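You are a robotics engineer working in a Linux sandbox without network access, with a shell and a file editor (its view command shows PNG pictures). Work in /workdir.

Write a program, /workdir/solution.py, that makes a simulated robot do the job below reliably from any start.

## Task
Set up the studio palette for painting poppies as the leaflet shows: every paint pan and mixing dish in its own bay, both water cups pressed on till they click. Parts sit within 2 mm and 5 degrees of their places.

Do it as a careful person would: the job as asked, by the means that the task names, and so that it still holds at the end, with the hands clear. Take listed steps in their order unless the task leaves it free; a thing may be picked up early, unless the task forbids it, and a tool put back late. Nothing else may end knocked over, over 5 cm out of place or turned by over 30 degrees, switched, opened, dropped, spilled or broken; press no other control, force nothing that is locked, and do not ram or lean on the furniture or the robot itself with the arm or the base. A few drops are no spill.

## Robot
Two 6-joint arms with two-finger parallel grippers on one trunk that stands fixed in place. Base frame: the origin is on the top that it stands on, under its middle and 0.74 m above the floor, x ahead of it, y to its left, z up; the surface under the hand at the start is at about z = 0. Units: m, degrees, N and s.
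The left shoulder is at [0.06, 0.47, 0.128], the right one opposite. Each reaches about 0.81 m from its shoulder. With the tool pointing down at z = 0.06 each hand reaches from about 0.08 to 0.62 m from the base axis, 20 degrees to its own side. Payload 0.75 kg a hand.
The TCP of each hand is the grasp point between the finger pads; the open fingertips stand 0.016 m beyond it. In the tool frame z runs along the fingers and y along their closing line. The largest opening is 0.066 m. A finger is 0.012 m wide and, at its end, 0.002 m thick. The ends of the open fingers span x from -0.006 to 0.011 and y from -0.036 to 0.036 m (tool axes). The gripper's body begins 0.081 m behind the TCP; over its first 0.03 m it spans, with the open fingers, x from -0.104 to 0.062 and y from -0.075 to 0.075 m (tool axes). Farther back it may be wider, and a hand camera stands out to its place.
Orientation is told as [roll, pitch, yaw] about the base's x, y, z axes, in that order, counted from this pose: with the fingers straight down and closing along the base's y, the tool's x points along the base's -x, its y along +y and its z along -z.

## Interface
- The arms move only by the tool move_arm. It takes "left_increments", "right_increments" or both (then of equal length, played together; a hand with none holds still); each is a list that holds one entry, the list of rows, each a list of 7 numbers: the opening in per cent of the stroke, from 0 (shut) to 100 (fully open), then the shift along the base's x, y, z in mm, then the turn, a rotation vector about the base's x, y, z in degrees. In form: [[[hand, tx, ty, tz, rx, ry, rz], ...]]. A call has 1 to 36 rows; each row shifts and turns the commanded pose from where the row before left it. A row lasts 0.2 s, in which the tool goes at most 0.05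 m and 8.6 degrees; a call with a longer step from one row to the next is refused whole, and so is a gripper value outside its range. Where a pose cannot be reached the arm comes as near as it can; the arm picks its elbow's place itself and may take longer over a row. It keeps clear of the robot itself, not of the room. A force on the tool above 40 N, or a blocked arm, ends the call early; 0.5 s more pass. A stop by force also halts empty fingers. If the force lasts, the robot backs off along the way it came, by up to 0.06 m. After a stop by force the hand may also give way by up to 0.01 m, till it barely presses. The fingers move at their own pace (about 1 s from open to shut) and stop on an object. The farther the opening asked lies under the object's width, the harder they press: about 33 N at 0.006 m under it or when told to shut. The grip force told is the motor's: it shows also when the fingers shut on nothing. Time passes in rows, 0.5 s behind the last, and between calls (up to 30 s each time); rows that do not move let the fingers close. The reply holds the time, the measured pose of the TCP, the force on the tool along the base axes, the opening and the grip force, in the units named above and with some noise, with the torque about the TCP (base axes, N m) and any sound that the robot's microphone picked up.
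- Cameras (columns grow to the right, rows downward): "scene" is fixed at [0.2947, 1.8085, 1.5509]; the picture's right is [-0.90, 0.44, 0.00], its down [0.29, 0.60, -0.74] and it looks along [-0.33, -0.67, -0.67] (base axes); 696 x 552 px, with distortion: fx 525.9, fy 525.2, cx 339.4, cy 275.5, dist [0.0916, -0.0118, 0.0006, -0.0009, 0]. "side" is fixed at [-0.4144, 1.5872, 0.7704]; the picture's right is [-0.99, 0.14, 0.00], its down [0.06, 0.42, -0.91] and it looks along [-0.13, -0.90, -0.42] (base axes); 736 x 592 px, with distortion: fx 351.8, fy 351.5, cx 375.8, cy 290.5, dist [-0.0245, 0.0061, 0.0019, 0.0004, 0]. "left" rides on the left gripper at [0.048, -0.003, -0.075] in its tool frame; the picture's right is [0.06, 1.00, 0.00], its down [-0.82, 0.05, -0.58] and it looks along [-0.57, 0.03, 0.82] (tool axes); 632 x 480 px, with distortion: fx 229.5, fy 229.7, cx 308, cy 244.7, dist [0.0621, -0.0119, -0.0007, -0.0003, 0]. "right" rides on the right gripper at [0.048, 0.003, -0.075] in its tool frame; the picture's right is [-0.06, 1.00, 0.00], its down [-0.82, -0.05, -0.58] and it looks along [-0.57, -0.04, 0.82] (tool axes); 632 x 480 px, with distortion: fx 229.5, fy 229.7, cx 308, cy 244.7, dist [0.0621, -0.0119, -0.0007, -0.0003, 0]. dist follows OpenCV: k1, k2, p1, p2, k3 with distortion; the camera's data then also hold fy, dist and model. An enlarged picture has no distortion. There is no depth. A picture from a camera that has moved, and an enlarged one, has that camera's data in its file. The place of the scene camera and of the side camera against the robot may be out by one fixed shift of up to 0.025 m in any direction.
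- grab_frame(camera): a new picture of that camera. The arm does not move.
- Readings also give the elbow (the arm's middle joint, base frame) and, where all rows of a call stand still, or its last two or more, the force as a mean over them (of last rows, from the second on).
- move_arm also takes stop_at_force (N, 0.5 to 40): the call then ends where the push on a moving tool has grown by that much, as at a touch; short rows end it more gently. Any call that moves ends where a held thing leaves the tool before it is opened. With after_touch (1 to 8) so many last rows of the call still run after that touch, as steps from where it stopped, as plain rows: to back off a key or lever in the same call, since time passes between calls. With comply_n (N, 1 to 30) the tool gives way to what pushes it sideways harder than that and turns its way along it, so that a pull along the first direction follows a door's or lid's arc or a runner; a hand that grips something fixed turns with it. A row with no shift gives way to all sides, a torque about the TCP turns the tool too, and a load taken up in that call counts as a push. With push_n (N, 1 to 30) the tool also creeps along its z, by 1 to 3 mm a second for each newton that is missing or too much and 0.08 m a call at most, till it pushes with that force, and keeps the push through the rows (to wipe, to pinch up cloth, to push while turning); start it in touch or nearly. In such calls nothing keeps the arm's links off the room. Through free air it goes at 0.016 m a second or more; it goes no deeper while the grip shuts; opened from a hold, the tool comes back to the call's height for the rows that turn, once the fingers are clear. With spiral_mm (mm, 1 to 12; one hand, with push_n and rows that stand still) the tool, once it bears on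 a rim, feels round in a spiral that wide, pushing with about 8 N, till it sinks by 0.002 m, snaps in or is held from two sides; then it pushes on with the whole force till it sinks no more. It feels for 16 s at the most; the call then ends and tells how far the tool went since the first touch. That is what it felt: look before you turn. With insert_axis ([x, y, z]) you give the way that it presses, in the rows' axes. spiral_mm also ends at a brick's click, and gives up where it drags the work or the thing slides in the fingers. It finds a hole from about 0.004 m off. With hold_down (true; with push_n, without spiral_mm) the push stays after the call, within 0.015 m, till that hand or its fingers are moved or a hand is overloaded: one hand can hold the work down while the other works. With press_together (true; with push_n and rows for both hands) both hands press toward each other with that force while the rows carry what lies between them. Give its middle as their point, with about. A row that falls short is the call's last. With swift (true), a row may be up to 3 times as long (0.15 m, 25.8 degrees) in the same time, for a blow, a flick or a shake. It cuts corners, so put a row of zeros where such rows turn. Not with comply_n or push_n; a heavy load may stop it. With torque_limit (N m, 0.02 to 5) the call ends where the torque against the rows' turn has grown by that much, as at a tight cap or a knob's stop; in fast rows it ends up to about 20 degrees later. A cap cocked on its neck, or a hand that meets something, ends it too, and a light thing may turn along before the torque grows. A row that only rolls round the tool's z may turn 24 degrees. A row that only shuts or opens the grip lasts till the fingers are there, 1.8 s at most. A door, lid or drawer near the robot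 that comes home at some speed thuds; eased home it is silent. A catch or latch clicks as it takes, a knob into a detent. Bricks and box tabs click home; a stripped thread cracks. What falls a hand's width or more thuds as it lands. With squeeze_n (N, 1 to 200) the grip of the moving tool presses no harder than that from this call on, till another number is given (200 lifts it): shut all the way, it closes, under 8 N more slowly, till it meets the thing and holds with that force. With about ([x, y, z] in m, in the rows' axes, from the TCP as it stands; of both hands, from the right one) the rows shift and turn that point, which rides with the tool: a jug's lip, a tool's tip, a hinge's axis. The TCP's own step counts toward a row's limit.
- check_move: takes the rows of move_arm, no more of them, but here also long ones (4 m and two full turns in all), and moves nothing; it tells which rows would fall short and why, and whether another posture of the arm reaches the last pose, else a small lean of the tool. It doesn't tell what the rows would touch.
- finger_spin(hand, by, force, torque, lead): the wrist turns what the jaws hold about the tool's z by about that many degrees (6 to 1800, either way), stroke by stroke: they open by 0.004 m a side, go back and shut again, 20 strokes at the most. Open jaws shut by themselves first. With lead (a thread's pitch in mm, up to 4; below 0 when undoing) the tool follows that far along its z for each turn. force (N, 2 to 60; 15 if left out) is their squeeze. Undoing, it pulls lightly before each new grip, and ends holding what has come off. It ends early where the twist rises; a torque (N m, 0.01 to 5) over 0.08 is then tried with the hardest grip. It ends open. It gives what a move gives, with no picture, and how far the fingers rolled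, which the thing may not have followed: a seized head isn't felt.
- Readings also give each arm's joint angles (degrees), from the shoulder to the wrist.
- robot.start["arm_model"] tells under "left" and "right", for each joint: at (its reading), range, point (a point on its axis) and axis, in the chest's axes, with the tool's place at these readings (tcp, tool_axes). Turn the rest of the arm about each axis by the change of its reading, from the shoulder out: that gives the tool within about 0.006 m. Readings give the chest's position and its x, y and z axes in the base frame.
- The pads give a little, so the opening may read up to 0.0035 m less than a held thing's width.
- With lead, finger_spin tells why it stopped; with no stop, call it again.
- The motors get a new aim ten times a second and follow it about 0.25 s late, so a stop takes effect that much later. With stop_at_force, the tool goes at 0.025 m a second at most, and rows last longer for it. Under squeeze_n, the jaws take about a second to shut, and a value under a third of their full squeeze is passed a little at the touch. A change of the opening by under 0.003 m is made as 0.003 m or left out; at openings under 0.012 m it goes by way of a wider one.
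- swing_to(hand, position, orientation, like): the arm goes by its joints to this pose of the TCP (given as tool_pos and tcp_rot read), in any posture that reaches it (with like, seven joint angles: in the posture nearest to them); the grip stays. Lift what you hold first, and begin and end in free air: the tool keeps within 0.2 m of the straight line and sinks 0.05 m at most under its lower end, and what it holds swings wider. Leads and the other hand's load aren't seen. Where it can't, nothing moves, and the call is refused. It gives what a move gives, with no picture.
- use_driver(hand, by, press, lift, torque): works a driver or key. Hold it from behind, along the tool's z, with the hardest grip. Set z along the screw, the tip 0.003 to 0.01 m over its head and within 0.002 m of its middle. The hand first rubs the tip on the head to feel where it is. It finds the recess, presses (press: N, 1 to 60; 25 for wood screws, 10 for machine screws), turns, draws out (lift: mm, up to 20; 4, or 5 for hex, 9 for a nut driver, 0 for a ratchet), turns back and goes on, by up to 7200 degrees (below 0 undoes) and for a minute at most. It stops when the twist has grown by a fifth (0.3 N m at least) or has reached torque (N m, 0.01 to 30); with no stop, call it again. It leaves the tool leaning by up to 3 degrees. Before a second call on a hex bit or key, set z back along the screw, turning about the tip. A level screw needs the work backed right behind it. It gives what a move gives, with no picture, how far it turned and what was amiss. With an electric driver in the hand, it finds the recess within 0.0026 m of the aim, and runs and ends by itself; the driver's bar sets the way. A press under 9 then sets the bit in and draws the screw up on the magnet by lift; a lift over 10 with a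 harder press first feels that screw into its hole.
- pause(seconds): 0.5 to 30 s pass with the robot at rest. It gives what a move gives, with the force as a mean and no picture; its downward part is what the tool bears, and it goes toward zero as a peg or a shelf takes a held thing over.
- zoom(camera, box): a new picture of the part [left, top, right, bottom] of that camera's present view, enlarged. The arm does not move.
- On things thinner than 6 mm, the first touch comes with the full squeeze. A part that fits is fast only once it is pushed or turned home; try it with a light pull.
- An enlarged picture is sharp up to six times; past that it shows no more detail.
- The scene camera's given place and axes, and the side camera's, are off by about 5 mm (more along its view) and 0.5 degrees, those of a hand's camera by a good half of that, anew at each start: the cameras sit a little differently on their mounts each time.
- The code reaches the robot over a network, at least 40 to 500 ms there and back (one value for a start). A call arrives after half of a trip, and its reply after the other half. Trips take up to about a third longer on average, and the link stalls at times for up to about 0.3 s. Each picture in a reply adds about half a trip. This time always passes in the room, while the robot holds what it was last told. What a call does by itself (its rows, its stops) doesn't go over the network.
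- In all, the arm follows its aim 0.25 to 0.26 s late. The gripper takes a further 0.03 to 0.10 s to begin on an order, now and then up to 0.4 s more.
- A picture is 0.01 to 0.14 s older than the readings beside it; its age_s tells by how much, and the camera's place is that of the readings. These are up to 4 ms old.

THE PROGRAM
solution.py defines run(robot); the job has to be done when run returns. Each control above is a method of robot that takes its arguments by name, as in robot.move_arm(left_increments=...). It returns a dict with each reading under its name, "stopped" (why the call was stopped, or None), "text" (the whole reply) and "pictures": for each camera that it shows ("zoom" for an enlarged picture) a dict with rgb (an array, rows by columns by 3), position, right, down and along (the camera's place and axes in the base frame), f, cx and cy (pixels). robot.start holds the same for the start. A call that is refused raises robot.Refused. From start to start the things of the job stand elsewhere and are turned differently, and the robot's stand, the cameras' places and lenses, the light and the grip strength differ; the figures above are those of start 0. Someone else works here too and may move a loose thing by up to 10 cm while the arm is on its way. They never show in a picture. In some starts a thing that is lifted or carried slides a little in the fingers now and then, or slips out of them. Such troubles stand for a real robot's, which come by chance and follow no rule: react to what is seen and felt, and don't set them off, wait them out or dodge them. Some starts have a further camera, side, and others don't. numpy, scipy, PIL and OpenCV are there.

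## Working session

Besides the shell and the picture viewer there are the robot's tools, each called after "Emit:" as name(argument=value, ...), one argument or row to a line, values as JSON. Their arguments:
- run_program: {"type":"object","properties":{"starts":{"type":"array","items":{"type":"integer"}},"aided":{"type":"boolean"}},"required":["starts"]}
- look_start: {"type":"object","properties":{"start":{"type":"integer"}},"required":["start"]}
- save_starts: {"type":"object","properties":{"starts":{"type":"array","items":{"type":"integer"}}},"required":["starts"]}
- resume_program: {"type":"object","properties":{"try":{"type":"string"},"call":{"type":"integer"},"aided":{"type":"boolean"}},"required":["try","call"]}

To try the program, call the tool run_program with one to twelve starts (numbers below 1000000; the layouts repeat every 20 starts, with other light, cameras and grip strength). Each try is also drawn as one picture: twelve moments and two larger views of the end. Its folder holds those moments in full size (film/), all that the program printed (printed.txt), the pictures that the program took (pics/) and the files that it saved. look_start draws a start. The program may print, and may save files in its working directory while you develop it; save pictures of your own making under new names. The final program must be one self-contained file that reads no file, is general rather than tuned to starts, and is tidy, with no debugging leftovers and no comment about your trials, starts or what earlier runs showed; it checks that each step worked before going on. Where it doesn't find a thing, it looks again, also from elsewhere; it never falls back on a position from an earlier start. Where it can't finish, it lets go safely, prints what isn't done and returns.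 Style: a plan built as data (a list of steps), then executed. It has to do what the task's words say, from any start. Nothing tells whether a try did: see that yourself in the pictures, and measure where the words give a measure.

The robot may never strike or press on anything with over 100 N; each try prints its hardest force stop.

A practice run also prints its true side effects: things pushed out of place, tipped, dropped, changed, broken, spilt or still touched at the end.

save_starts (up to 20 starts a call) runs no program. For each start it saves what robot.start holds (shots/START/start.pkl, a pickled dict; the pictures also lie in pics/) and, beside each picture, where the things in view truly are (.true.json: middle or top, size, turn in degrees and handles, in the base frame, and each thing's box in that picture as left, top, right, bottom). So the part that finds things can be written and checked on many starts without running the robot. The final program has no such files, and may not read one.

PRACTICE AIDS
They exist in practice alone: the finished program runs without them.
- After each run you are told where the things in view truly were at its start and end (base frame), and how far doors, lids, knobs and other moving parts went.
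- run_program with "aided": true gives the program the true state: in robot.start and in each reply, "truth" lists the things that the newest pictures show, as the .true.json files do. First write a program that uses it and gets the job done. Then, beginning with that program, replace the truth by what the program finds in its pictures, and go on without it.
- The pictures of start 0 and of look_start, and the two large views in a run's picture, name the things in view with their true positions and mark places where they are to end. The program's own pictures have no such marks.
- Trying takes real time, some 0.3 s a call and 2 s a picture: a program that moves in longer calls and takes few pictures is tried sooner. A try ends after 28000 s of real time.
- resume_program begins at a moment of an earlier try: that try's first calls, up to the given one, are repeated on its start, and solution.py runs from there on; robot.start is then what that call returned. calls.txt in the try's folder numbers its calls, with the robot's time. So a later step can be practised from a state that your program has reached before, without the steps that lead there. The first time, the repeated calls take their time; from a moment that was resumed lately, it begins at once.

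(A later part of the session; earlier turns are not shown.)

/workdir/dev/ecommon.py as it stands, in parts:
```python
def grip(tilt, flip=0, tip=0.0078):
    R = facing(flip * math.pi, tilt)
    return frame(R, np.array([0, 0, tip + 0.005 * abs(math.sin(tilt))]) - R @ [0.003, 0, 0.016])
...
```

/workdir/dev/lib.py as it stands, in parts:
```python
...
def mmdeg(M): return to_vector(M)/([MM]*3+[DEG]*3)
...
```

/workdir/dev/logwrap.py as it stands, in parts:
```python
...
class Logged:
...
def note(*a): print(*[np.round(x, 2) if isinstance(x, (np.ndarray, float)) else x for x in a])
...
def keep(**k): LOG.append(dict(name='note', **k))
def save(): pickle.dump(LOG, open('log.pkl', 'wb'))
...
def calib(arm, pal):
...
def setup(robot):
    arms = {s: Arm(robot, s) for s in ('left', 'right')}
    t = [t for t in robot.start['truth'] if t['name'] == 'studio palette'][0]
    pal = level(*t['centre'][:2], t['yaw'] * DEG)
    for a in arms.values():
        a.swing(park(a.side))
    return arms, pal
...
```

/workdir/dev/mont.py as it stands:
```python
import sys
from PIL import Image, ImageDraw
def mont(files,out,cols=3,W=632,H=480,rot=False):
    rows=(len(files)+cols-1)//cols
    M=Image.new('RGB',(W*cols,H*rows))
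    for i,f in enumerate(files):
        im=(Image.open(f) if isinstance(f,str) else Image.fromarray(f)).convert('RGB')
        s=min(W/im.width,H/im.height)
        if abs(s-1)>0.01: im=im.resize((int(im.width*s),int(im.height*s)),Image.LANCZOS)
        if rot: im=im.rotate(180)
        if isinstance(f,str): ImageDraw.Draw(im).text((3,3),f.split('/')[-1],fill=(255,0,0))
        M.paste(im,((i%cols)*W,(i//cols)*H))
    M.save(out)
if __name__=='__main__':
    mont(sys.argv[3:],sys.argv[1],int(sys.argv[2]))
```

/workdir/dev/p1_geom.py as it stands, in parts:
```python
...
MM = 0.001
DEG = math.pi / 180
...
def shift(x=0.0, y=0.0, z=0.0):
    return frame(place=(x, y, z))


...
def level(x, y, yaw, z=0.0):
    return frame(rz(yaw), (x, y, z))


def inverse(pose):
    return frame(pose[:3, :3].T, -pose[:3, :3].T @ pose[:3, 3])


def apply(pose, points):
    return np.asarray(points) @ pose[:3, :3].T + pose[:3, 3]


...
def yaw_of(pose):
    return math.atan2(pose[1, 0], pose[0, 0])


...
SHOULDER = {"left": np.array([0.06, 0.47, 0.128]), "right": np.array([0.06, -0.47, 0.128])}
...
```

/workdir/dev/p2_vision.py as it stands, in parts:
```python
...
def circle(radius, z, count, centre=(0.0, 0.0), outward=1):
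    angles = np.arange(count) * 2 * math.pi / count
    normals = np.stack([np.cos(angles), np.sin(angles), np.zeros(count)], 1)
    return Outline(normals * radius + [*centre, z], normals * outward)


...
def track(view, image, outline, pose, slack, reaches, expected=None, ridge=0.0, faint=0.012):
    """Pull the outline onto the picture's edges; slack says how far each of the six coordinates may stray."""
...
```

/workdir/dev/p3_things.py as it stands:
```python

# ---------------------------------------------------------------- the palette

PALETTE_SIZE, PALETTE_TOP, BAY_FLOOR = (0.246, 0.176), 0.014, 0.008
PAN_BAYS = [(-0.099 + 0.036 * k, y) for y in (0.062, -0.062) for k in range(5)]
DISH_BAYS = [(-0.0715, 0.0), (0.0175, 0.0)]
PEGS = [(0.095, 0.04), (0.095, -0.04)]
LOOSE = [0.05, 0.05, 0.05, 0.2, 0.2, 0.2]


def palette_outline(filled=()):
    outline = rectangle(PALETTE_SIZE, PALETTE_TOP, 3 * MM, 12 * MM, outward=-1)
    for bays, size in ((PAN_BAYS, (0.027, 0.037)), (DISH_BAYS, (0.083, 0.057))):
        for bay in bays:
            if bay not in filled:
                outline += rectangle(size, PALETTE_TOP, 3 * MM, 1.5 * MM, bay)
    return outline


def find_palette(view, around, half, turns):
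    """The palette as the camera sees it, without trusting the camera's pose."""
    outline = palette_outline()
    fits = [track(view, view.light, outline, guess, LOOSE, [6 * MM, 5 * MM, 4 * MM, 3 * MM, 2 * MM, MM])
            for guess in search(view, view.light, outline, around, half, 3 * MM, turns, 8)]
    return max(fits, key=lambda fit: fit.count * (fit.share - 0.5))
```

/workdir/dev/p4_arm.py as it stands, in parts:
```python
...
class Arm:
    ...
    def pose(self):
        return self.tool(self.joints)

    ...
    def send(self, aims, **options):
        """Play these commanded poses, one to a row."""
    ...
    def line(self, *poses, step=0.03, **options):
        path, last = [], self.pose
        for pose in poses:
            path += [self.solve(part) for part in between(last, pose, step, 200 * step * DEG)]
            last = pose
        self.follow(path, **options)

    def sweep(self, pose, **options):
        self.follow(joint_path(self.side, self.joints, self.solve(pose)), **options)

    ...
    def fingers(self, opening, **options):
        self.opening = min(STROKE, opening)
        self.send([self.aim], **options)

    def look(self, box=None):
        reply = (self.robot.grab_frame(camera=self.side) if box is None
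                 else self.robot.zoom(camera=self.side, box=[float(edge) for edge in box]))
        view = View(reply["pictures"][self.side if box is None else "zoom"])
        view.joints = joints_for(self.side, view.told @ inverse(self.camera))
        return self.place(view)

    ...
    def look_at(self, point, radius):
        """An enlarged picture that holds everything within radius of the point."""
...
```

```bash
cd /workdir; cat dev/p4_arm.py; cat dev/logwrap.py; cat dev/build.sh; cat dev/lib.py
```

```text
# ---------------------------------------------------------------- an arm

STROKE = 0.066


class Halted(Exception):
    """A move ended early."""


class Arm:
    """One arm, commanded in true poses: it makes up for its joints' errors and for their friction."""

    def __init__(self, robot, side):
        self.robot, self.side = robot, side
        self.errors = np.zeros(6)
        self.base, self.mount = np.eye(4), np.eye(4)
        self.bias, self.sense = np.zeros(6), np.zeros(6)
        self.play = np.array([0.15, 0.8, 0.3, 0.35, 0.35, 0.35]) * DEG
        self.opening = STROKE
        self.read(robot.start)
        self.aim = self.reading
        self.camera = inverse(self.reading) @ View(robot.start["pictures"][side]).told

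    def read(self, reply):
        self.reply = reply
        turn = Rotation.from_euler("xyz", reply[self.side + "_tcp_rot"], degrees=True).as_matrix() @ DOWN
        self.reading = frame(turn, reply[self.side + "_tool_pos"])
        self.joints = joints_for(self.side, self.reading)
        self.width = reply[self.side + "_gripper_width"]

    @property
    def pose(self):
        return self.tool(self.joints)

    def tool(self, q):
        """Where the tool truly is when the joints read q."""
        return self.base @ tool_at(self.side, q + self.errors)

    def solve(self, pose):
        """What the joints read when the tool truly is at that pose."""
        return joints_for(self.side, inverse(self.base) @ pose) - self.errors

    def send(self, aims, **options):
        """Play these commanded poses, one to a row."""
        rows = []
        for aim in aims:
            for pose in between(self.aim, aim, 0.049, 8.4 * DEG):
                way = np.round((pose[:3, 3] - self.aim[:3, 3]) / MM, 1)
                spin = np.round(Rotation.from_matrix(pose[:3, :3] @ self.aim[:3, :3].T).as_rotvec(degrees=True), 1)
                self.aim = frame(Rotation.from_rotvec(spin, degrees=True).as_matrix() @ self.aim[:3, :3],
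                                 self.aim[:3, 3] + way * MM)
                rows.append([round(100 * self.opening / STROKE, 1), *way.tolist(), *spin.tolist()])
        for first in range(0, len(rows), 36):
            self.read(self.robot.move_arm(**{self.side + "_increments": [rows[first:first + 36]]}, **options))
            if self.reply["stopped"]:
                self.aim, self.sense = self.reading, np.zeros(6)
                raise Halted(self.reply["stopped"])

    def follow(self, path, rest=0, learn=True, **options):
        """Run through joint readings, leading each joint by what its friction swallows."""
        last, aims, before = self.joints, [], self.sense
        start = self.joints
        for q in path:
            self.sense = np.clip(self.sense + (q - last) / (0.5 * self.play), -1, 1)
            last = q
            aims.append(tool_at(self.side, last + self.bias + self.play * self.sense))
        self.send(aims + aims[-1:] * rest, **options)
        if learn:
            miss = last - self.joints
            turned = (self.sense * before < -0.9) & (np.abs(last - start) > 3 * self.play)
            growth = np.clip(0.15 * miss * self.sense, -0.2 * self.play, 0.2 * self.play) * turned
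            self.play = np.clip(self.play + growth, 0.05 * DEG, 1.6 * DEG)
            self.bias = self.bias + miss - growth * self.sense

    def line(self, *poses, step=0.03, **options):
        path, last = [], self.pose
        for pose in poses:
            path += [self.solve(part) for part in between(last, pose, step, 200 * step * DEG)]
            last = pose
        self.follow(path, **options)

    def sweep(self, pose, **options):
        self.follow(joint_path(self.side, self.joints, self.solve(pose)), **options)

    def swing(self, pose):
        """Go to a pose by the robot's own means, after which its commanded pose is known."""
        angles = Rotation.from_matrix(pose[:3, :3] @ DOWN).as_euler("xyz", degrees=True)
        self.read(self.robot.swing_to(hand=self.side, position=pose[:3, 3].tolist(), orientation=angles.tolist(),
                                      like=list(self.reply[self.side + "_joint angles"])))
        self.aim = self.reading if self.reply["stopped"] else pose

    def fingers(self, opening, **options):
        self.opening = min(STROKE, opening)
        self.send([self.aim], **options)

    def look(self, box=None):
        reply = (self.robot.grab_frame(camera=self.side) if box is None
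                 else self.robot.zoom(camera=self.side, box=[float(edge) for edge in box]))
        view = View(reply["pictures"][self.side if box is None else "zoom"])
        view.joints = joints_for(self.side, view.told @ inverse(self.camera))
        return self.place(view)

    def place(self, view):
        view.tool = self.tool(view.joints)
        view.pose = view.tool @ self.camera @ self.mount
        return view

    def look_at(self, point, radius):
        """An enlarged picture that holds everything within radius of the point."""
        lens = self.robot.start["pictures"][self.side]
        height, width = lens["rgb"].shape[:2]
        local = apply(inverse(self.pose @ self.camera @ self.mount), point)
        local[2] = max(local[2], 0.02)
        middle = local[:2] / local[2] * lens["f"] + [lens["cx"], lens["cy"]]
        tall = np.clip(radius * lens["f"] * np.linalg.norm(local) / local[2] ** 2, height / 10, height / 2.4)
        half = np.array([tall * width / height, tall])
        middle = np.clip(middle, half, [width, height] - half)
        return self.look([*(middle - half), *(middle + half)])

    def calibrate(self, sights, palette):
        """Fit the arm's stand, joint errors and camera mount to (joint readings, palette in the camera) pairs."""
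        spread = np.r_[np.array([8, 8, 3]) * MM, np.array([0.3, 0.3, 1.5, 0.5, 0.5, 3, 3, 3]) * DEG,
                       [4 * MM] * 3, [0.3 * DEG] * 3]
        foot = shift(*SHOULDER[self.side])

        def unpack(z):
            x = z * spread
            return foot @ from_vector(x[:6]) @ inverse(foot), np.r_[0, x[6:11]], from_vector(x[11:])

        def misfit(z):
            base, errors, mount = unpack(z)
            rows = [z]
            for q, seen in sights:
                miss = inverse(palette) @ base @ tool_at(self.side, q + errors) @ self.camera @ mount @ seen
                rows.append(to_vector(miss) / ([0.25 * MM] * 3 + [0.06 * DEG] * 3))
            return np.concatenate(rows)

        result = least_squares(misfit, least_squares(misfit, np.zeros(17)).x, loss="soft_l1", f_scale=2, max_nfev=20)
        self.base, self.errors, self.mount = unpack(result.x)
        return np.abs(result.fun[17:].reshape(-1, 6)).max(1)


def joint_path(side, start, end):
    a, b = tool_at(side, start), tool_at(side, end)
    swung = np.abs(end - start)
    count = max(1, math.ceil(np.linalg.norm(a[:3, 3] - b[:3, 3]) / 0.03), math.ceil(swung.max() / (6 * DEG)))
    return [start + (end - start) * k / count for k in range(1, count + 1)]


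def aimed(wrist, target, yaw, aside, camera):
    """The tool pose with that wrist point whose camera has the target in its free field, aside of the middle."""
    sight, turn = rx(aside) @ np.array([-math.sin(8 * DEG), 0, math.cos(8 * DEG)]), facing(yaw)
    for _ in range(8):
        pose = frame(turn, wrist + WRIST_TO_TCP * turn[:, 2])
        way = target - (pose @ camera)[:3, 3]
        turn = Rotation.from_rotvec(0.6 * np.cross(turn @ sight, way / np.linalg.norm(way))).as_matrix() @ turn
    return frame(turn, wrist + WRIST_TO_TCP * turn[:, 2])


# ---- development only
import pickle, time
LOG = []
class Logged:
    def __init__(s, robot):
        s._r = robot; s.start = robot.start; s.Refused = robot.Refused; s.truth = {}; s.n = 0; s.tag = None; s.keep = True
    def __getattr__(s, name):
        def call(**k):
            r = getattr(s._r, name)(**k); s.n += 1
            LOG.append(dict(n=s.n, name=name, k=k, tag=s.tag, r=r if s.keep else {a: b for a, b in r.items() if a != 'pictures'}))
            if r.get('stopped'): print('  STOPPED', s.n, r['stopped'])
            if r.get('truth'): s.truth = r['truth']
            return r
        return call
def note(*a): print(*[np.round(x, 2) if isinstance(x, (np.ndarray, float)) else x for x in a])
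def mmdeg(M): return to_vector(M) / ([MM] * 3 + [DEG] * 3)
def keep(**k): LOG.append(dict(name='note', **k))
def save(): pickle.dump(LOG, open('log.pkl', 'wb'))
np.set_printoptions(suppress=True, linewidth=200)
def park(side): return frame(facing(0), (0.33, 0.44 if side == 'left' else -0.44, 0.25))
def calib(arm, pal):
    sh = SHOULDER[arm.side]; d = pal[:3, 3] - sh; az = math.atan2(d[1], d[0]); far = math.hypot(*d[:2]); sg = 1 if arm.side == 'left' else -1
    sights = []
    for back, daz, z, dyaw, aside in ((.16, 0, .40, 0, 0), (.12, 8, .36, 55, 15), (.10, -8, .36, -55, -15), (.27, 0, .36, -35, 10), (.27, -12, .34, 35, -15), (.08, 0, .34, 100, 0), (.2,-20,.40,-90,0)):
        r = np.clip(far - back, .25, math.sqrt(.575 ** 2 - (z - sh[2]) ** 2)); a = az - sg * daz * DEG
        pose = aimed(np.array([sh[0] + r * math.cos(a), sh[1] + r * math.sin(a), z]), pal[:3, 3], az + sg * dyaw * DEG, sg * aside * DEG, arm.camera)
        arm.sweep(pose, rest=2); v = arm.look(); f = find_palette(v, pal, (.05, .05), np.arange(-12, 13, 3) * DEG)
        if f.share > .85 and f.count > 250: sights.append((v.joints, inverse(v.pose) @ f.pose)); res = arm.calibrate(sights, pal)
        else: note('bad view', f.count, f.share)
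    note(arm.side, 'errors', arm.errors / DEG, 'mount', mmdeg(arm.mount), 'res', res, 'play', arm.play / DEG, 'bias', arm.bias / DEG)
    return pal
def setup(robot):
    arms = {s: Arm(robot, s) for s in ('left', 'right')}
    t = [t for t in robot.start['truth'] if t['name'] == 'studio palette'][0]
    pal = level(*t['centre'][:2], t['yaw'] * DEG)
    for a in arms.values():
        a.swing(park(a.side))
    return arms, pal
def truth_pose(robot, name):
    t = [t for t in robot.start['truth'] if t['name'].startswith(name)][0]
    return level(*t['centre'][:2], t['yaw'] * DEG)
#!/bin/sh
cd /workdir; cat dev/p1_geom.py dev/p2_vision.py dev/p3_things.py dev/p4_arm.py dev/logwrap.py "$@" > solution.py; python3 -m py_compile solution.py
import sys,pickle,time,json,glob,os
exec(''.join(open(f).read() for f in sorted(glob.glob('/workdir/dev/p[0-9]_*.py'))))
np.set_printoptions(suppress=True,linewidth=250,precision=2)
sys.path.insert(0,'/workdir/dev')
from mont import mont
ALL=pickle.load(open('/workdir/dev/layouts.pkl','rb'))
def load(run): return pickle.load(open(f'/workdir/runs/{run}/log.pkl','rb'))
def tpose(n,name):
    t=[t for t in ALL[n%20] if t['name'].startswith(name)][0]; return level(*t['centre'][:2],t['yaw']*DEG)
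def mmdeg(M): return to_vector(M)/([MM]*3+[DEG]*3)
def shots(run):
    L=load(run); out=[]
    for i,e in enumerate(L):
        if e['name']=='note' and 'view' in e:
            k=i
            while 'pictures' not in L[k].get('r',{}) or not L[k]['r']['pictures']: k-=1
            v=View(list(L[k]['r']['pictures'].values())[0]); v.pose=e['view']; v.tool=e.get('tool'); e=dict(e); e['v']=v; e['run']=run; out.append(e)
    return out
```

```bash
cd /workdir; cat dev/ecommon.py dev/e5.py dev/e6.py dev/t7.py dev/mont.py dev/laymap.py
```

```text
def grip(tilt, flip=0, tip=0.0078):
    R = facing(flip * math.pi, tilt)
    return frame(R, np.array([0, 0, tip + 0.005 * abs(math.sin(tilt))]) - R @ [0.003, 0, 0.016])
def okq(arm, pose):
    q = arm.solve(pose) / DEG
    if (SHOULDER[arm.side] + rz(q[0] * DEG) @ ry(q[1] * DEG) @ [0, 0, .3])[1] < -.545: return False
    return q[2] > 42 and 12 < q[4] < 120 and abs(q[3]) < 100 and abs(q[5]) < 165
def pan_outline(view, pose):
    o = rectangle((0.033, 0.023)[::-1], 0.016, 0.7 * MM, 2.5 * MM)
    eye = apply(inverse(pose), view.pose[:3, 3])
    o.points[((eye - o.points) * o.normals).sum(1) < 0, 2] = 0.015
    return o
def pale(view): return view.rgb.min(2) / np.percentile(view.rgb.min(2), 90)
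FLAT = [.02, .02, .001, .3 * DEG, .3 * DEG, .3]
def see_pan(view, pose, slack, reaches=(3 * MM, 2 * MM, MM, .5 * MM)):
    return track(view, pale(view), pan_outline(view, pose), pose, slack, reaches)
def grip(tilt, flip=0, tip=0.0078):
    R = facing(flip * math.pi, tilt)
    return frame(R, np.array([0, 0, tip + 0.005 * abs(math.sin(tilt))]) - R @ [0.003, 0, 0.016])
def okq(arm, pose):
    q = arm.solve(pose) / DEG
    return q[2] > 42 and 12 < q[4] < 120 and abs(q[3]) < 100 and abs(q[5]) < 165
def pan_outline(view, pose):
    o = rectangle((0.033, 0.023)[::-1], 0.016, 0.7 * MM, 2.5 * MM)
    eye = apply(inverse(pose), view.pose[:3, 3])
    o.points[((eye - o.points) * o.normals).sum(1) < 0, 2] = 0.015
    return o
def pale(view): return view.rgb.min(2) / np.percentile(view.rgb.min(2), 90)
FLAT = [.02, .02, .001, .3 * DEG, .3 * DEG, .3]
def see_pan(view, pose, slack, reaches=(3 * MM, 2 * MM, MM, .5 * MM)):
    return track(view, pale(view), pan_outline(view, pose), pose, slack, reaches)
def run(robot):
    robot = Logged(robot)
    try:
        arms, pal = setup(robot)
        best = None
        for t in robot.start['truth']:
            if 'pan' not in t['name']: continue
            P = level(*t['centre'][:2], t['yaw'] * DEG)
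            for s, a in arms.items():
                for k in (0, 1):
                    for fl in (0, 1):
                        tilt = 20 * DEG; Pk = P @ level(0, 0, k * math.pi)
                        bays = [b for b in PAN_BAYS if okq(a, pal @ shift(*b, .012) @ grip(tilt, fl)) and abs(a.solve(pal @ shift(*b, .012) @ grip(tilt, fl))[5])<1.6]
                        if okq(a, Pk @ grip(tilt)) and bays and P[0, 3] < .45:
                            c = len(bays) - abs(a.solve(Pk @ grip(tilt))[5]) + 3 * ('grey' in t['name'])
                            if best is None or c > best[0]: best = (c, t['name'], a, Pk, fl, bays, tilt)
        _, name, A, P, fl, bays, tilt = best; note(name, A.side, fl, bays)
        calib(A, pal); keep(cal=(A.side, A.base, A.errors, A.mount, A.camera))
        G = grip(tilt)
        A.sweep(shift(z=.09) @ P @ G); A.line(shift(z=.04) @ P @ G, rest=2)
        v = A.look_at(P[:3, 3] + [0, 0, .016], .035); f = see_pan(v, P, FLAT, (5 * MM, 3 * MM, 2 * MM, MM, .5 * MM)); note('pan', f.count, f.share, mmdeg(inverse(P) @ f.pose)); keep(view=v.pose, tool=v.tool, part=f.pose)
        P = level(*f.pose[:2, 3], yaw_of(f.pose))
        for z in (.012, 0):
            A.line(shift(z=z) @ P @ G, step=.006, rest=1); note(' down', mmdeg(inverse(shift(z=z) @ P @ G) @ A.pose))
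        A.fingers(0, squeeze_n=20); A.send([A.aim] * 3); note('width', A.width, A.reply[A.side + '_grasp_force'])
        v = A.look_at(P[:3, 3] + [0, 0, .016], .035); f = see_pan(v, P, FLAT); note('gripped', f.count, f.share, mmdeg(inverse(P) @ f.pose)); keep(view=v.pose, tool=v.tool, part=f.pose)
        H = inverse(v.tool) @ f.pose
        A.line(shift(z=.06) @ A.pose)
        rng = np.random.default_rng(1); flip = level(0, 0, fl * math.pi)
        HS = [1 * MM, .5 * MM, 1 * MM, 1 * DEG, 2 * DEG, 1 * DEG]
        def measure(bay, tag):
            nonlocal pal, H
            v = A.look_at(apply(pal, [*bay, .02]), .05)
            f = see_pan(v, v.tool @ H, HS); g = track(v, v.light, palette_outline([bay]), pal, [.01, .01, .5 * MM, .15 * DEG, .15 * DEG, .1], (3 * MM, 1.5 * MM, .7 * MM))
            dH = mmdeg(inverse(H) @ inverse(v.tool) @ f.pose); H = inverse(v.tool) @ f.pose; dp = mmdeg(inverse(pal) @ g.pose); pal = g.pose
            rel = inverse(pal @ shift(*bay, BAY_FLOOR) @ flip) @ f.pose; keep(view=v.pose, tool=v.tool, part=f.pose, pal=pal, bay=bay, what=tag)
            note(f'  {tag:6s} rel', mmdeg(rel), 'slip', dH, 'pal', dp[[0, 1, 2, 5]], f'{f.share:.2f} {g.share:.2f} {g.count}')
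        for trial in range(12):
            bay = bays[(trial // 3) % len(bays)]; mode = trial % 3
            at = lambda x, y, z, a=0, b=0: pal @ shift(*bay, BAY_FLOOR) @ flip @ frame(ry(a * DEG) @ rx(-b * DEG), np.array([x, y, z]) * MM) @ inverse(H)
            sx, sy = rng.choice([-1, 1], 2); note('trial', trial, 'mode', mode, bay, sx, sy)
            try:
                A.sweep(at(0, 0, 45)); A.line(at(0, 0, 22), step=.008, rest=2); measure(bay, 'hover')
                if mode == 0:
                    A.line(at(0, 0, 10), step=.003); note('  near', mmdeg(inverse(at(0, 0, 10) @ H) @ A.pose @ H))
                    A.line(at(0, 0, -2), step=.002, learn=False, rest=2)
                if mode == 1:
                    A.line(at(-2 * sx, -2 * sy, 11, 4 * sx, 3 * sy), step=.003); note('  near', mmdeg(inverse(at(-2 * sx, -2 * sy, 11, 4 * sx, 3 * sy) @ H) @ A.pose @ H))
                    A.line(at(-2 * sx, -2 * sy, 4.5, 4 * sx, 3 * sy), at(2 * sx, 2 * sy, 3, 4 * sx, 3 * sy), step=.001, learn=False, rest=1); measure(bay, 'corner')
                    A.line(at(1 * sx, 1 * sy, -3), step=.001, learn=False, rest=2)
                if mode == 2:
                    A.line(at(1.5 * sx, 1.5 * sy, 10), step=.003); A.line(at(1.5 * sx, 1.5 * sy, 5), step=.002, learn=False); measure(bay, 'rim')
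                    t0 = A.reply['t']
                    try: A.send([A.aim] * 2, push_n=10, spiral_mm=4, insert_axis=[0, 0, -1])
                    finally: note('  spiral', A.reply['t'] - t0, [l for l in A.reply['text'].split('\n') if not l.startswith(('left', 'right', 'chest', 't:'))])
            except Halted as e: pass
            measure(bay, 'end'); note('  force', np.array(A.reply[A.side + '_force']), 'cmd-read', (A.aim[:3, 3] - A.reading[:3, 3]) / MM)
            A.line(shift(z=.03) @ A.pose, step=.008)
    finally: save()
def run(robot):
    robot = Logged(robot)
    try:
        arms, pal = setup(robot); n = 0
        for s, A in arms.items():
            calib(A, pal); keep(cal=(A.side, A.base, A.errors, A.mount, A.camera))
            for t in robot.start['truth']:
                name = t['name']; P = level(*t['centre'][:2], t['yaw'] * DEG); d = P[:2, 3] - SHOULDER[s][:2]; az = math.atan2(d[1], d[0])
                if not (.27 < np.hypot(*d) < .5) or P[0, 3] > .47 or 'leaflet' in name or 'studio' in name or 'stem' in name: continue
                if 'pan' in name and name.split()[0] not in ('grey', 'lemon', 'ultramarine', 'rose', 'sienna'): continue
                top = .038 if 'cup' in name else .016; rad = .03 if 'pan' in name else .05 if 'dish' in name else .035
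                c = P[:3, 3] + [0, 0, top]
                for yaw, tilt, ahead in ((az, -10, .125), (az + .9, 15, .13), (az - .9, 15, .13), (az + 2.3, 0, .13)):
                    R = facing(yaw, tilt * DEG); sight = R @ ([-math.sin(10 * DEG), 0, math.cos(10 * DEG)] if tilt < 0 else [-math.sin(24 * DEG), 0, math.cos(24 * DEG)])
                    pose = frame(R, c - sight * (ahead + (.03 if tilt > 0 else 0)) - R @ A.camera[:3, 3])
                    if not okq(A, pose): continue
                    A.sweep(shift(z=.03) @ pose if okq(A, shift(z=.03) @ pose) else pose); A.line(pose, rest=2); v = A.look_at(c, rad); keep(view=v.pose, tool=v.tool, part=P, what='table', kind=name)
                for tilt in np.roll([25, 0, -25], n):
                    n += 1; G = shift(z=.014 if 'cup' in name else 0) @ grip(tilt * DEG)
                    if 'cup' in name: P = level(*P[:2, 3], az + .3)
                    Q = [Q for Q in (P, P @ level(0, 0, math.pi)) if okq(A, Q @ G) and okq(A, shift(z=.06) @ Q @ G) and abs(A.solve(Q @ G)[5]) < 2]
                    if not Q: continue
                    P = Q[0]; A.sweep(shift(z=.06) @ P @ G); A.line(shift(z=.02) @ P @ G, step=.008); A.line(P @ G, step=.005, rest=1)
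                    A.fingers(0, squeeze_n=20); A.send([A.aim] * 3); note(name, tilt, A.width * 1000)
                    v = A.look_at(c, rad); keep(view=v.pose, tool=v.tool, part=P, what='gripped', kind=name); H = inverse(v.tool) @ P
                    A.line(shift(z=.07) @ A.pose); over = [o for o in (pal @ level(-.03, y, k * math.pi, .022) @ inverse(H) for y in (0, .06, -.06) for k in (0, 1)) if okq(A, o) and abs(A.solve(o)[5]) < 1.8]
                    if over:
                        o = shift(z=.015 if 'cup' in name else 0) @ over[0]
                        A.sweep(shift(z=.05) @ o); A.line(o, step=.008, rest=2); v = A.look_at(apply(A.pose @ H, [0, 0, top]), rad + .01); keep(view=v.pose, tool=v.tool, part=v.tool @ H, what='held', kind=name)
                        A.line(shift(z=.05) @ o)
                    A.sweep(shift(z=.06) @ P @ G); A.line(shift(z=.015) @ P @ G, step=.008); A.line(shift(z=-.001) @ P @ G, step=.004, learn=False); A.fingers(.066); A.line(shift(z=.07) @ P @ G)
                    break
            A.sweep(park(s))
    finally: save()
exec(open('dev/lib.py').read())
S=[e for r in('010_start13','010_start15','010_start12') for e in shots(r) if e['what']=='table']
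def paleness(v):
    rgb=cv2.GaussianBlur(v.rgb,(0,0),.6)/[1.08,1,.85]; return (rgb.min(2)+4)/(rgb.max(2)+4)
def model(kind,p,eye):
    if kind in('pan','grey'):
        o=rectangle((.023,.033),.016,MM,2.5*MM); far=((eye-o.points)*o.normals).sum(1)<0; lean=-((eye-o.points)*o.normals).sum(1)/(eye[2]-.016)
        o.points=o.points+o.normals*np.where(far,p[1],p[0])[:,None]; o.points[:,2]+=np.where(far,p[3],p[2])
        return o.only(lean<.25) if kind=='grey' else o
    if kind=='dish':
        o=rectangle((.076,.050),.016,1.5*MM,5*MM); far=((eye-o.points)*o.normals).sum(1)<0
        o.points=o.points+o.normals*np.where(far,p[1],p[0])[:,None]; o.points[:,2]+=np.where(far,p[3],p[2])
        f=rectangle((.072,.046),.003,1.5*MM,2*MM,outward=-1); up=f.points+(eye-f.points)*(.013/(eye[2]-.003)); f=f.only((abs(up[:,0])<.036)&(abs(up[:,1])<.023))
        f.points=f.points-f.normals*np.where(abs(f.normals[:,0])>.5,p[4],p[5])[:,None]; f.points[:,2]+=p[6]
        return o+f
    o=circle(.0185,.038,90); far=((eye-o.points)*o.normals).sum(1)<0
    o.points=o.points+o.normals*np.where(far,p[1],p[0])[:,None]; o.points[:,2]+=np.where(far,p[3],p[2]); return o
for kind,sel in(('pan',lambda k:'pan' in k and 'grey' not in k),('grey',lambda k:'grey' in k),('dish',lambda k:'dish' in k),('cup',lambda k:'cup' in k)):
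    E=[e for e in S if sel(e['kind'])]; p=np.zeros(7); 
    if kind=='pan': p[3]=-.0015
    keys=sorted({(e['run'],e['kind'],round(e['part'][0,3],2)) for e in E})
    for e in E: e['img']=paleness(e['v']) if kind=='pan' else e['v'].light; e['k']=keys.index((e['run'],e['kind'],round(e['part'][0,3],2))); e['fit']=e['part']; e['eye']=apply(inverse(e['part']),e['v'].pose[:3,3])
    for it in range(3):
        for e in E:
            v=e['v']; o=model(kind,p,e['eye']); f=track(v,e['img'],o,e['fit'],[.01,.01,.5*MM,.1*DEG,.1*DEG,.1 if kind!='cup' else 1e-4],(3*MM,2*MM,MM,.5*MM) if it==0 else (.7*MM,.4*MM),expected=e['part']); e['fit']=f.pose; e['share']=f.share
            px=v.pixels(apply(f.pose,o.points)); t=v.pixels(apply(f.pose,o.points+1e-4*np.cross([0,0,1],o.normals)))-px; ah=v.pixels(apply(f.pose,o.points+1e-4*o.normals))-px
            n=np.stack([t[:,1],-t[:,0]],1); n/=np.linalg.norm(n,axis=1,keepdims=True); n*=np.sign((n*ah).sum(1))[:,None]; sc=v.scale_at(f.pose[:3,3])
            off,st=edge_offsets(e['img'],px,n,(1.5 if it==0 else .6)*MM*sc,0); e['m']=(px+off[:,None]*n,n,(st>.012)*v.shows(px)/sc/MM)
        def mis(x):
            out=[x[:7]/5,x[7:7+len(keys)]/.7,x[7+len(keys):].reshape(-1,5)[:,2]/.15]
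            for i,e in enumerate(E):
                d=x[7+len(keys)+5*i:][:5]; P=level(*e['fit'][:2,3],yaw_of(e['fit']))@level(d[0]*MM,d[1]*MM,d[3]*DEG,(d[2]+x[7+e['k']])*MM); ed,n,w=e['m']
                out.append(((e['v'].pixels(apply(P,model(kind,x[:7]*MM,e['eye']).points))-ed)*n).sum(1)*w/.3)
                e['P']=P
            for k in range(len(keys)):
                c=np.array([e['P'][:2,3] for e in E if e['k']==k]); out.append((c-c.mean(0)).ravel()/(.3*MM))
            return np.concatenate(out+[x[7+len(keys):].reshape(-1,5)[:,3:].ravel()*.1])
        x=np.r_[p/MM,np.zeros(len(keys)+5*len(E))]
        for _ in range(2):
            r=mis(x); J=np.stack([(mis(x+1e-3*a)-r)/1e-3 for a in np.eye(len(x))],1); w=1/(1+r*r); x=x-np.linalg.solve((J.T*w)@J+1e-3*np.eye(len(x)),(J.T*w)@r)
        mis(x); p=x[:7]*MM
    print(kind,len(E),'p',p/MM,'z',x[7:7+len(keys)],'share',np.array([e['share'] for e in E]))
    print('  scatter',[np.round(np.array([e['fit'][:2,3] for e in E if e['k']==k]).std(0)/MM,2).tolist() for k in range(len(keys))])
import sys
from PIL import Image, ImageDraw
def mont(files,out,cols=3,W=632,H=480,rot=False):
    rows=(len(files)+cols-1)//cols
    M=Image.new('RGB',(W*cols,H*rows))
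    for i,f in enumerate(files):
        im=(Image.open(f) if isinstance(f,str) else Image.fromarray(f)).convert('RGB')
        s=min(W/im.width,H/im.height)
        if abs(s-1)>0.01: im=im.resize((int(im.width*s),int(im.height*s)),Image.LANCZOS)
        if rot: im=im.rotate(180)
        if isinstance(f,str): ImageDraw.Draw(im).text((3,3),f.split('/')[-1],fill=(255,0,0))
        M.paste(im,((i%cols)*W,(i//cols)*H))
    M.save(out)
if __name__=='__main__':
    mont(sys.argv[3:],sys.argv[1],int(sys.argv[2]))
import pickle,numpy as np,cv2
ALL=pickle.load(open('dev/layouts.pkl','rb'))
col={'scarlet':(220,30,30),'rose':(240,110,160),'sienna':(140,70,30),'orange':(250,140,0),'lemon':(240,220,0),'grey':(90,90,100),'ultramarine':(30,50,200),'turquoise':(20,180,180),'sap':(60,140,30),'violet':(120,40,160),'plain':(200,190,150),'divided':(150,140,100),'clip-on':(70,110,160),'studio':(180,180,180),'palette':(0,0,0),'long':(0,90,0),'medium':(0,90,0)}
S=330
tiles=[]
for s in range(20):
    im=np.full((int(.85*S),int(1.3*S),3),255,np.uint8)
    f=lambda p:(int((0.6-p[1])*S),int((0.8-p[0])*S))
    for t in ALL[s]:
        c=np.array(t['centre'][:2]); a=np.radians(t['yaw']); R=np.array([[np.cos(a),-np.sin(a)],[np.sin(a),np.cos(a)]])
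        P=[f(c+R@(np.array(t['size'][:2])/2*k)) for k in((1,1),(1,-1),(-1,-1),(-1,1))]
        n=t['name'].split()[0]
        if n=='palette': cv2.polylines(im,[np.array(P)],True,(0,0,0))
        elif n=='clip-on': cv2.circle(im,f(c),int(.021*S),col[n],-1)
        else: cv2.fillPoly(im,[np.array(P)],col[n])
        if n=='studio':
            for y in(.04,-.04): cv2.circle(im,f(c+R@[.095,y]),3,(0,0,0),-1)
    for y in(.47,-.47):
        cv2.circle(im,f((.06,y)),4,(255,0,0),-1); cv2.circle(im,f((.06,y)),int(.59*S),(255,150,150),1)
    cv2.circle(im,f((0,0)),5,(0,0,0),-1)
    cv2.putText(im,str(s),(5,20),0,.7,(0,0,0),2); cv2.rectangle(im,(0,0),(im.shape[1]-1,im.shape[0]-1),(0,0,0))
    tiles.append(im)
cv2.imwrite('v/lay.png',np.vstack([np.hstack(tiles[i*4:i*4+4]) for i in range(5)])[...,::-1])
```

View /workdir/v/lay.png

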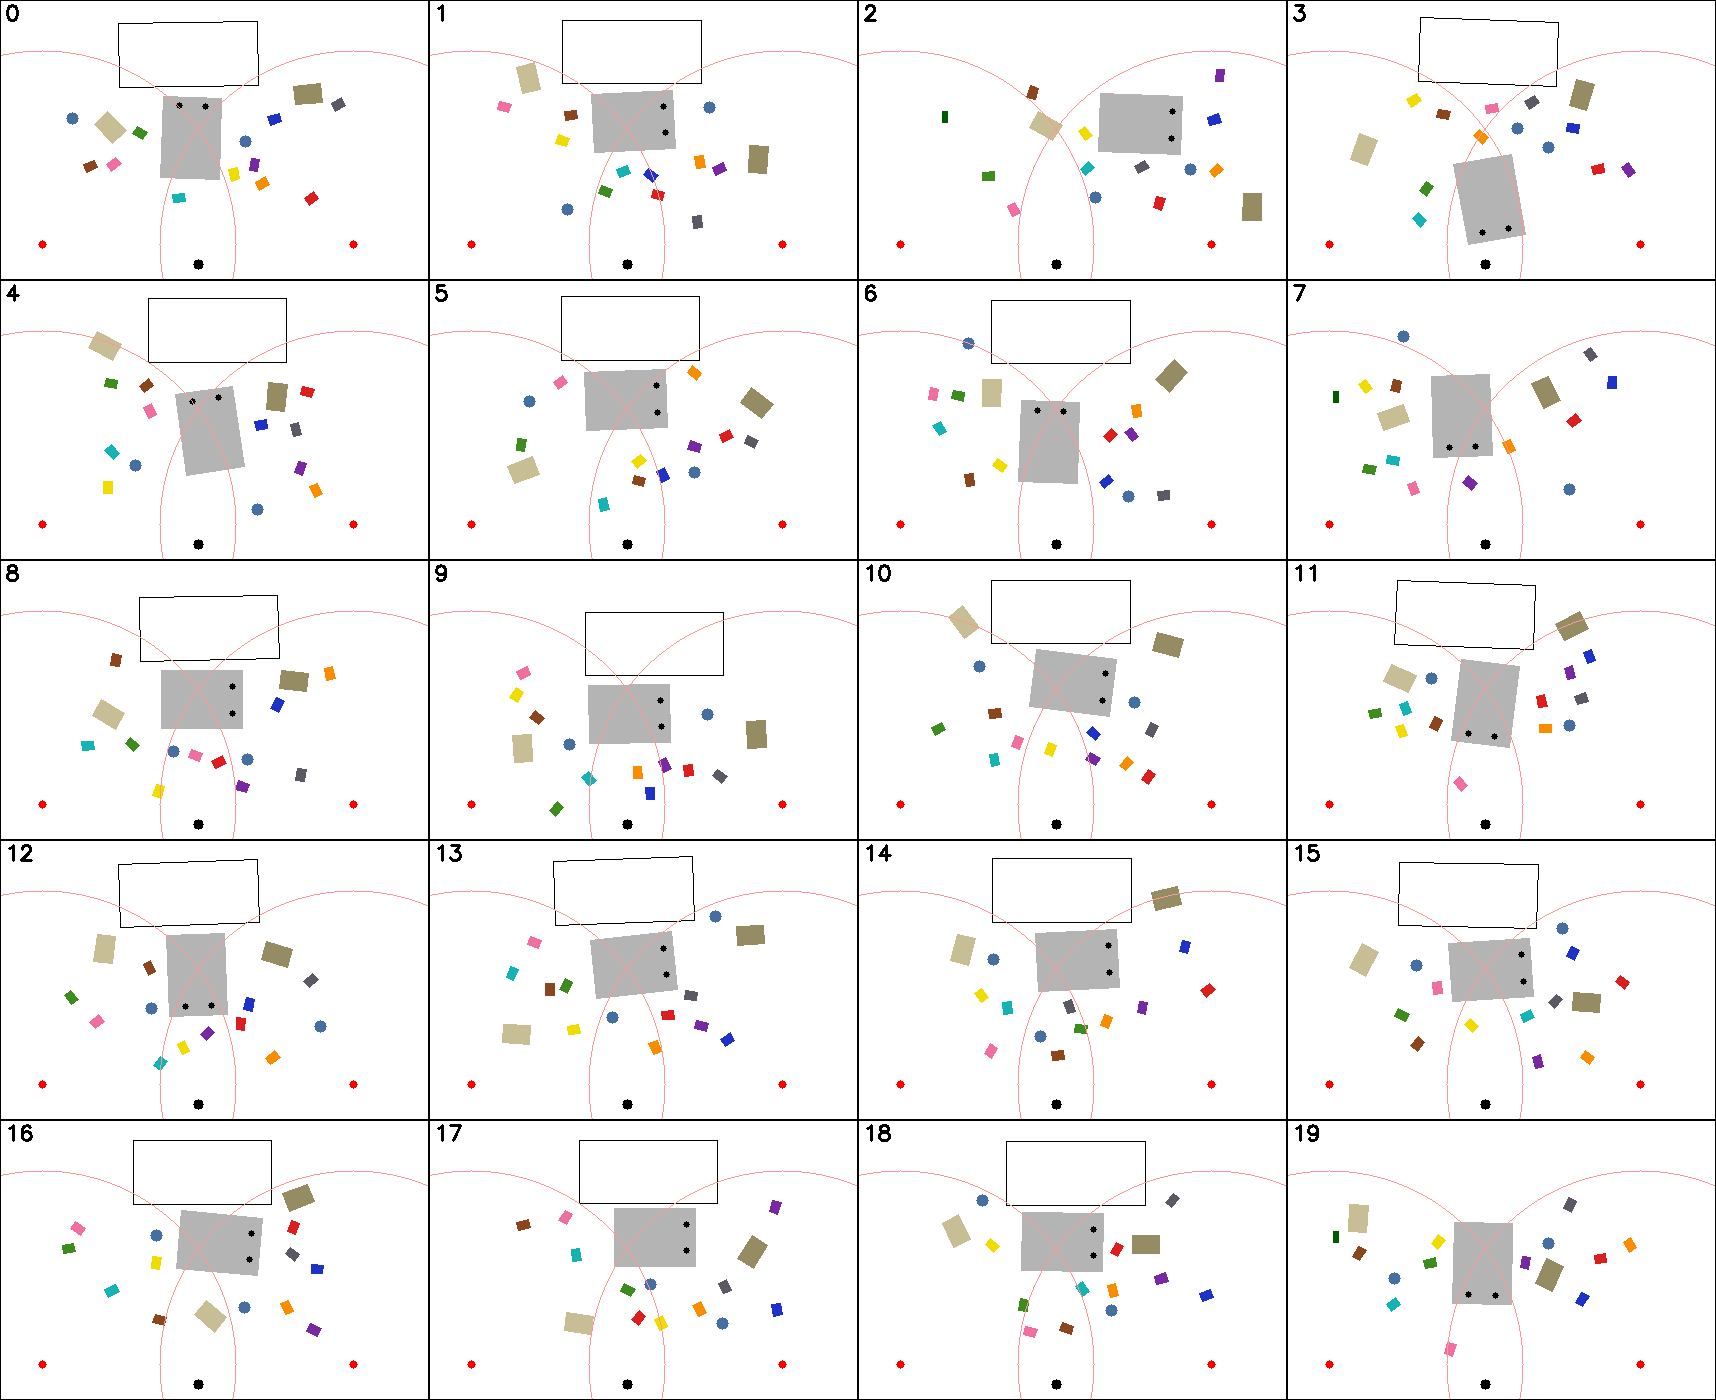

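View /workdir/start0/pics/000_scene.png

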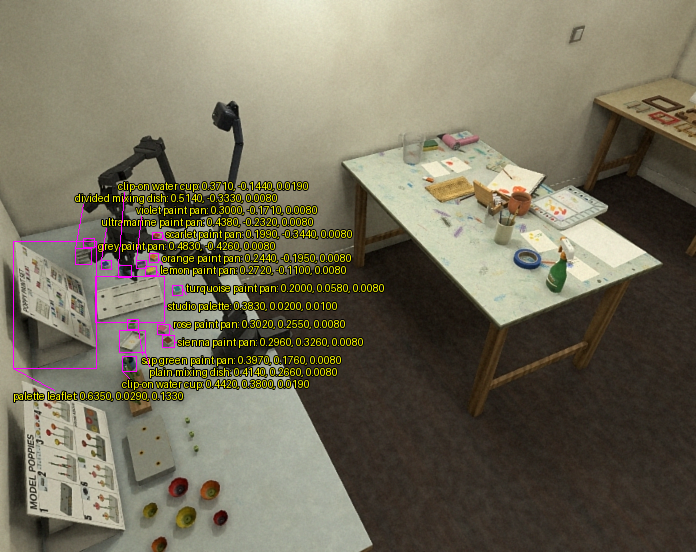

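View /workdir/start0/pics/000_right.png

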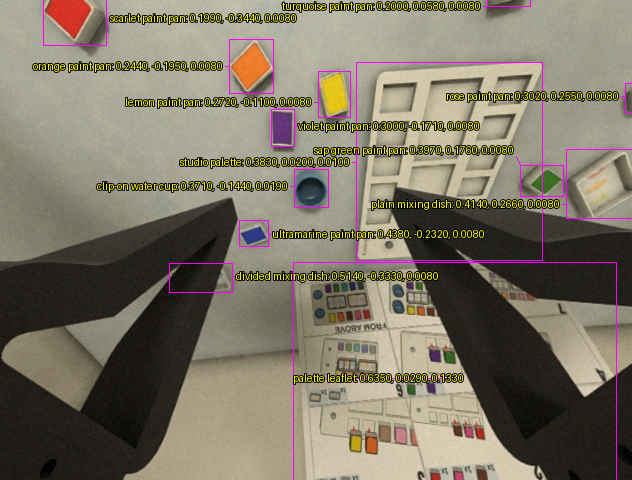

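```bash
cd /workdir; cat > dev/e7.py <<'EOF'
def see_cup(v, P):
    return track(v, v.light, circle(.01825, .0391, 90), P, [.02, .02, .5 * MM, .1 * DEG, .1 * DEG, 1e-4], (5 * MM, 3 * MM, 2 * MM, MM, .5 * MM))
def extra(A): return [l for l in A.reply['text'].split('\n') if not l.startswith(('left', 'right', 'chest', 't:'))]
def run(robot):
    robot = Logged(robot)
    try:
        arms, pal = setup(robot); A = arms['right']; s = 'right'
        calib(A, pal); keep(cal=(A.side, A.base, A.errors, A.mount, A.camera))
        t = min((t for t in robot.start['truth'] if 'cup' in t['name']), key=lambda t: t['centre'][1])
        az = lambda p: math.atan2(p[1] + .47, p[0] - .06)
        P = level(*t['centre'][:2], az(t['centre'])); G = shift(z=.014) @ grip(10 * DEG)
        A.sweep(shift(z=.09) @ P @ G); A.line(shift(z=.06) @ P @ G, rest=2)
        v = A.look_at(P[:3, 3] + [0, 0, .03], .04); f = see_cup(v, P); note('cup', f.count, f.share, mmdeg(inverse(P) @ f.pose)); P = level(*f.pose[:2, 3], yaw_of(P))
        for z in (.012, 0): A.line(shift(z=z) @ P @ G, step=.006, rest=1)
        A.fingers(0, squeeze_n=20); A.send([A.aim] * 3); note('width', A.width * 1000, mmdeg(inverse(P @ G) @ A.pose))
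        H = inverse(A.pose) @ P; H[1, 3] = 0
        v = A.look_at(P[:3, 3] + [0, 0, .03], .04); keep(view=v.pose, tool=v.tool, part=P, what='gripped', kind='cup')
        A.line(shift(z=.05) @ A.pose)
        peg = min(PEGS, key=lambda p: np.linalg.norm(apply(pal, [*p, 0]) - SHOULDER[s]))
        def seat():
            c = apply(pal, [*peg, .014]); return level(c[0], c[1], az(c), c[2])
        at = lambda x, y, z: seat() @ shift(x * MM, y * MM, z * MM) @ inverse(H)
        def state(tag):
            note(f'  {tag:10s}', mmdeg(inverse(seat()) @ A.pose @ H), 'F', np.array(A.reply[s + '_force']), 'cmd', (A.aim[:3, 3] - A.reading[:3, 3]) / MM, 'w', A.width * 1000, extra(A))
            keep(aim=A.aim, reading=A.reading, force=A.reply.get(s + '_mean force', A.reply[s + '_force']), torque=A.reply[s + '_wrist_torque'], side=s)
        def palette():
            nonlocal pal
            v = A.look(); g = track(v, v.light, palette_outline(), pal, [.01, .01, .5 * MM, .15 * DEG, .15 * DEG, .1], (3 * MM, 1.5 * MM, .7 * MM)); note('pal', g.count, g.share, mmdeg(inverse(pal) @ g.pose)); pal = level(*g.pose[:2, 3], yaw_of(g.pose))
        A.sweep(at(0, 0, 45)); A.line(at(0, 0, 25), rest=2); palette()
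        for x, y in ((5, 0), (0, 2), (-2, 0), (0, -1), (1, 0), (0, 0)):
            note('offset', x, y)
            A.line(at(x, y, 14), step=.004); A.line(at(x, y, 9), step=.002); state('above')
            A.line(at(x, y, 3), step=.002, learn=False, rest=2); state('3')
            A.line(at(x, y, -2), step=.002, learn=False, rest=2); state('-2')
            if (x, y) != (0, 0): A.line(at(x, y, 22), step=.006, rest=1); palette()
        v = A.look_at(seat()[:3, 3] + [0, 0, .02], .05); keep(view=v.pose, tool=v.tool, part=v.tool @ H, what='on', kind='cup')
        for n in (5, 10, 15, 20, 25, 30):
            try: A.send([A.aim] * 8, push_n=n, insert_axis=[0, 0, -1])
            except Halted as e: pass
            except robot.Refused as e: note('refused', str(e)); break
            state(f'push {n}')
            if 'click' in A.reply['text']: break
        v = A.look_at(seat()[:3, 3] + [0, 0, .02], .05); keep(view=v.pose, tool=v.tool, part=v.tool @ H, what='pressed', kind='cup')
        A.fingers(.06); A.line(shift(z=.05) @ A.pose, rest=2); palette()
        v = A.look_at(seat()[:3, 3] + [0, 0, .02], .05); keep(view=v.pose, tool=v.tool, part=seat(), what='released', kind='cup'); f = track(v, v.light, circle(.01825, .0391, 90), seat(), [.02, .02, .02, .1 * DEG, .1 * DEG, 1e-4], (3 * MM, 2 * MM, MM, .5 * MM)); note('end', f.share, mmdeg(inverse(seat()) @ f.pose))
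    finally: save()
EOF
sh dev/build.sh dev/ecommon.py dev/e7.py
```

```text
(no output)
```

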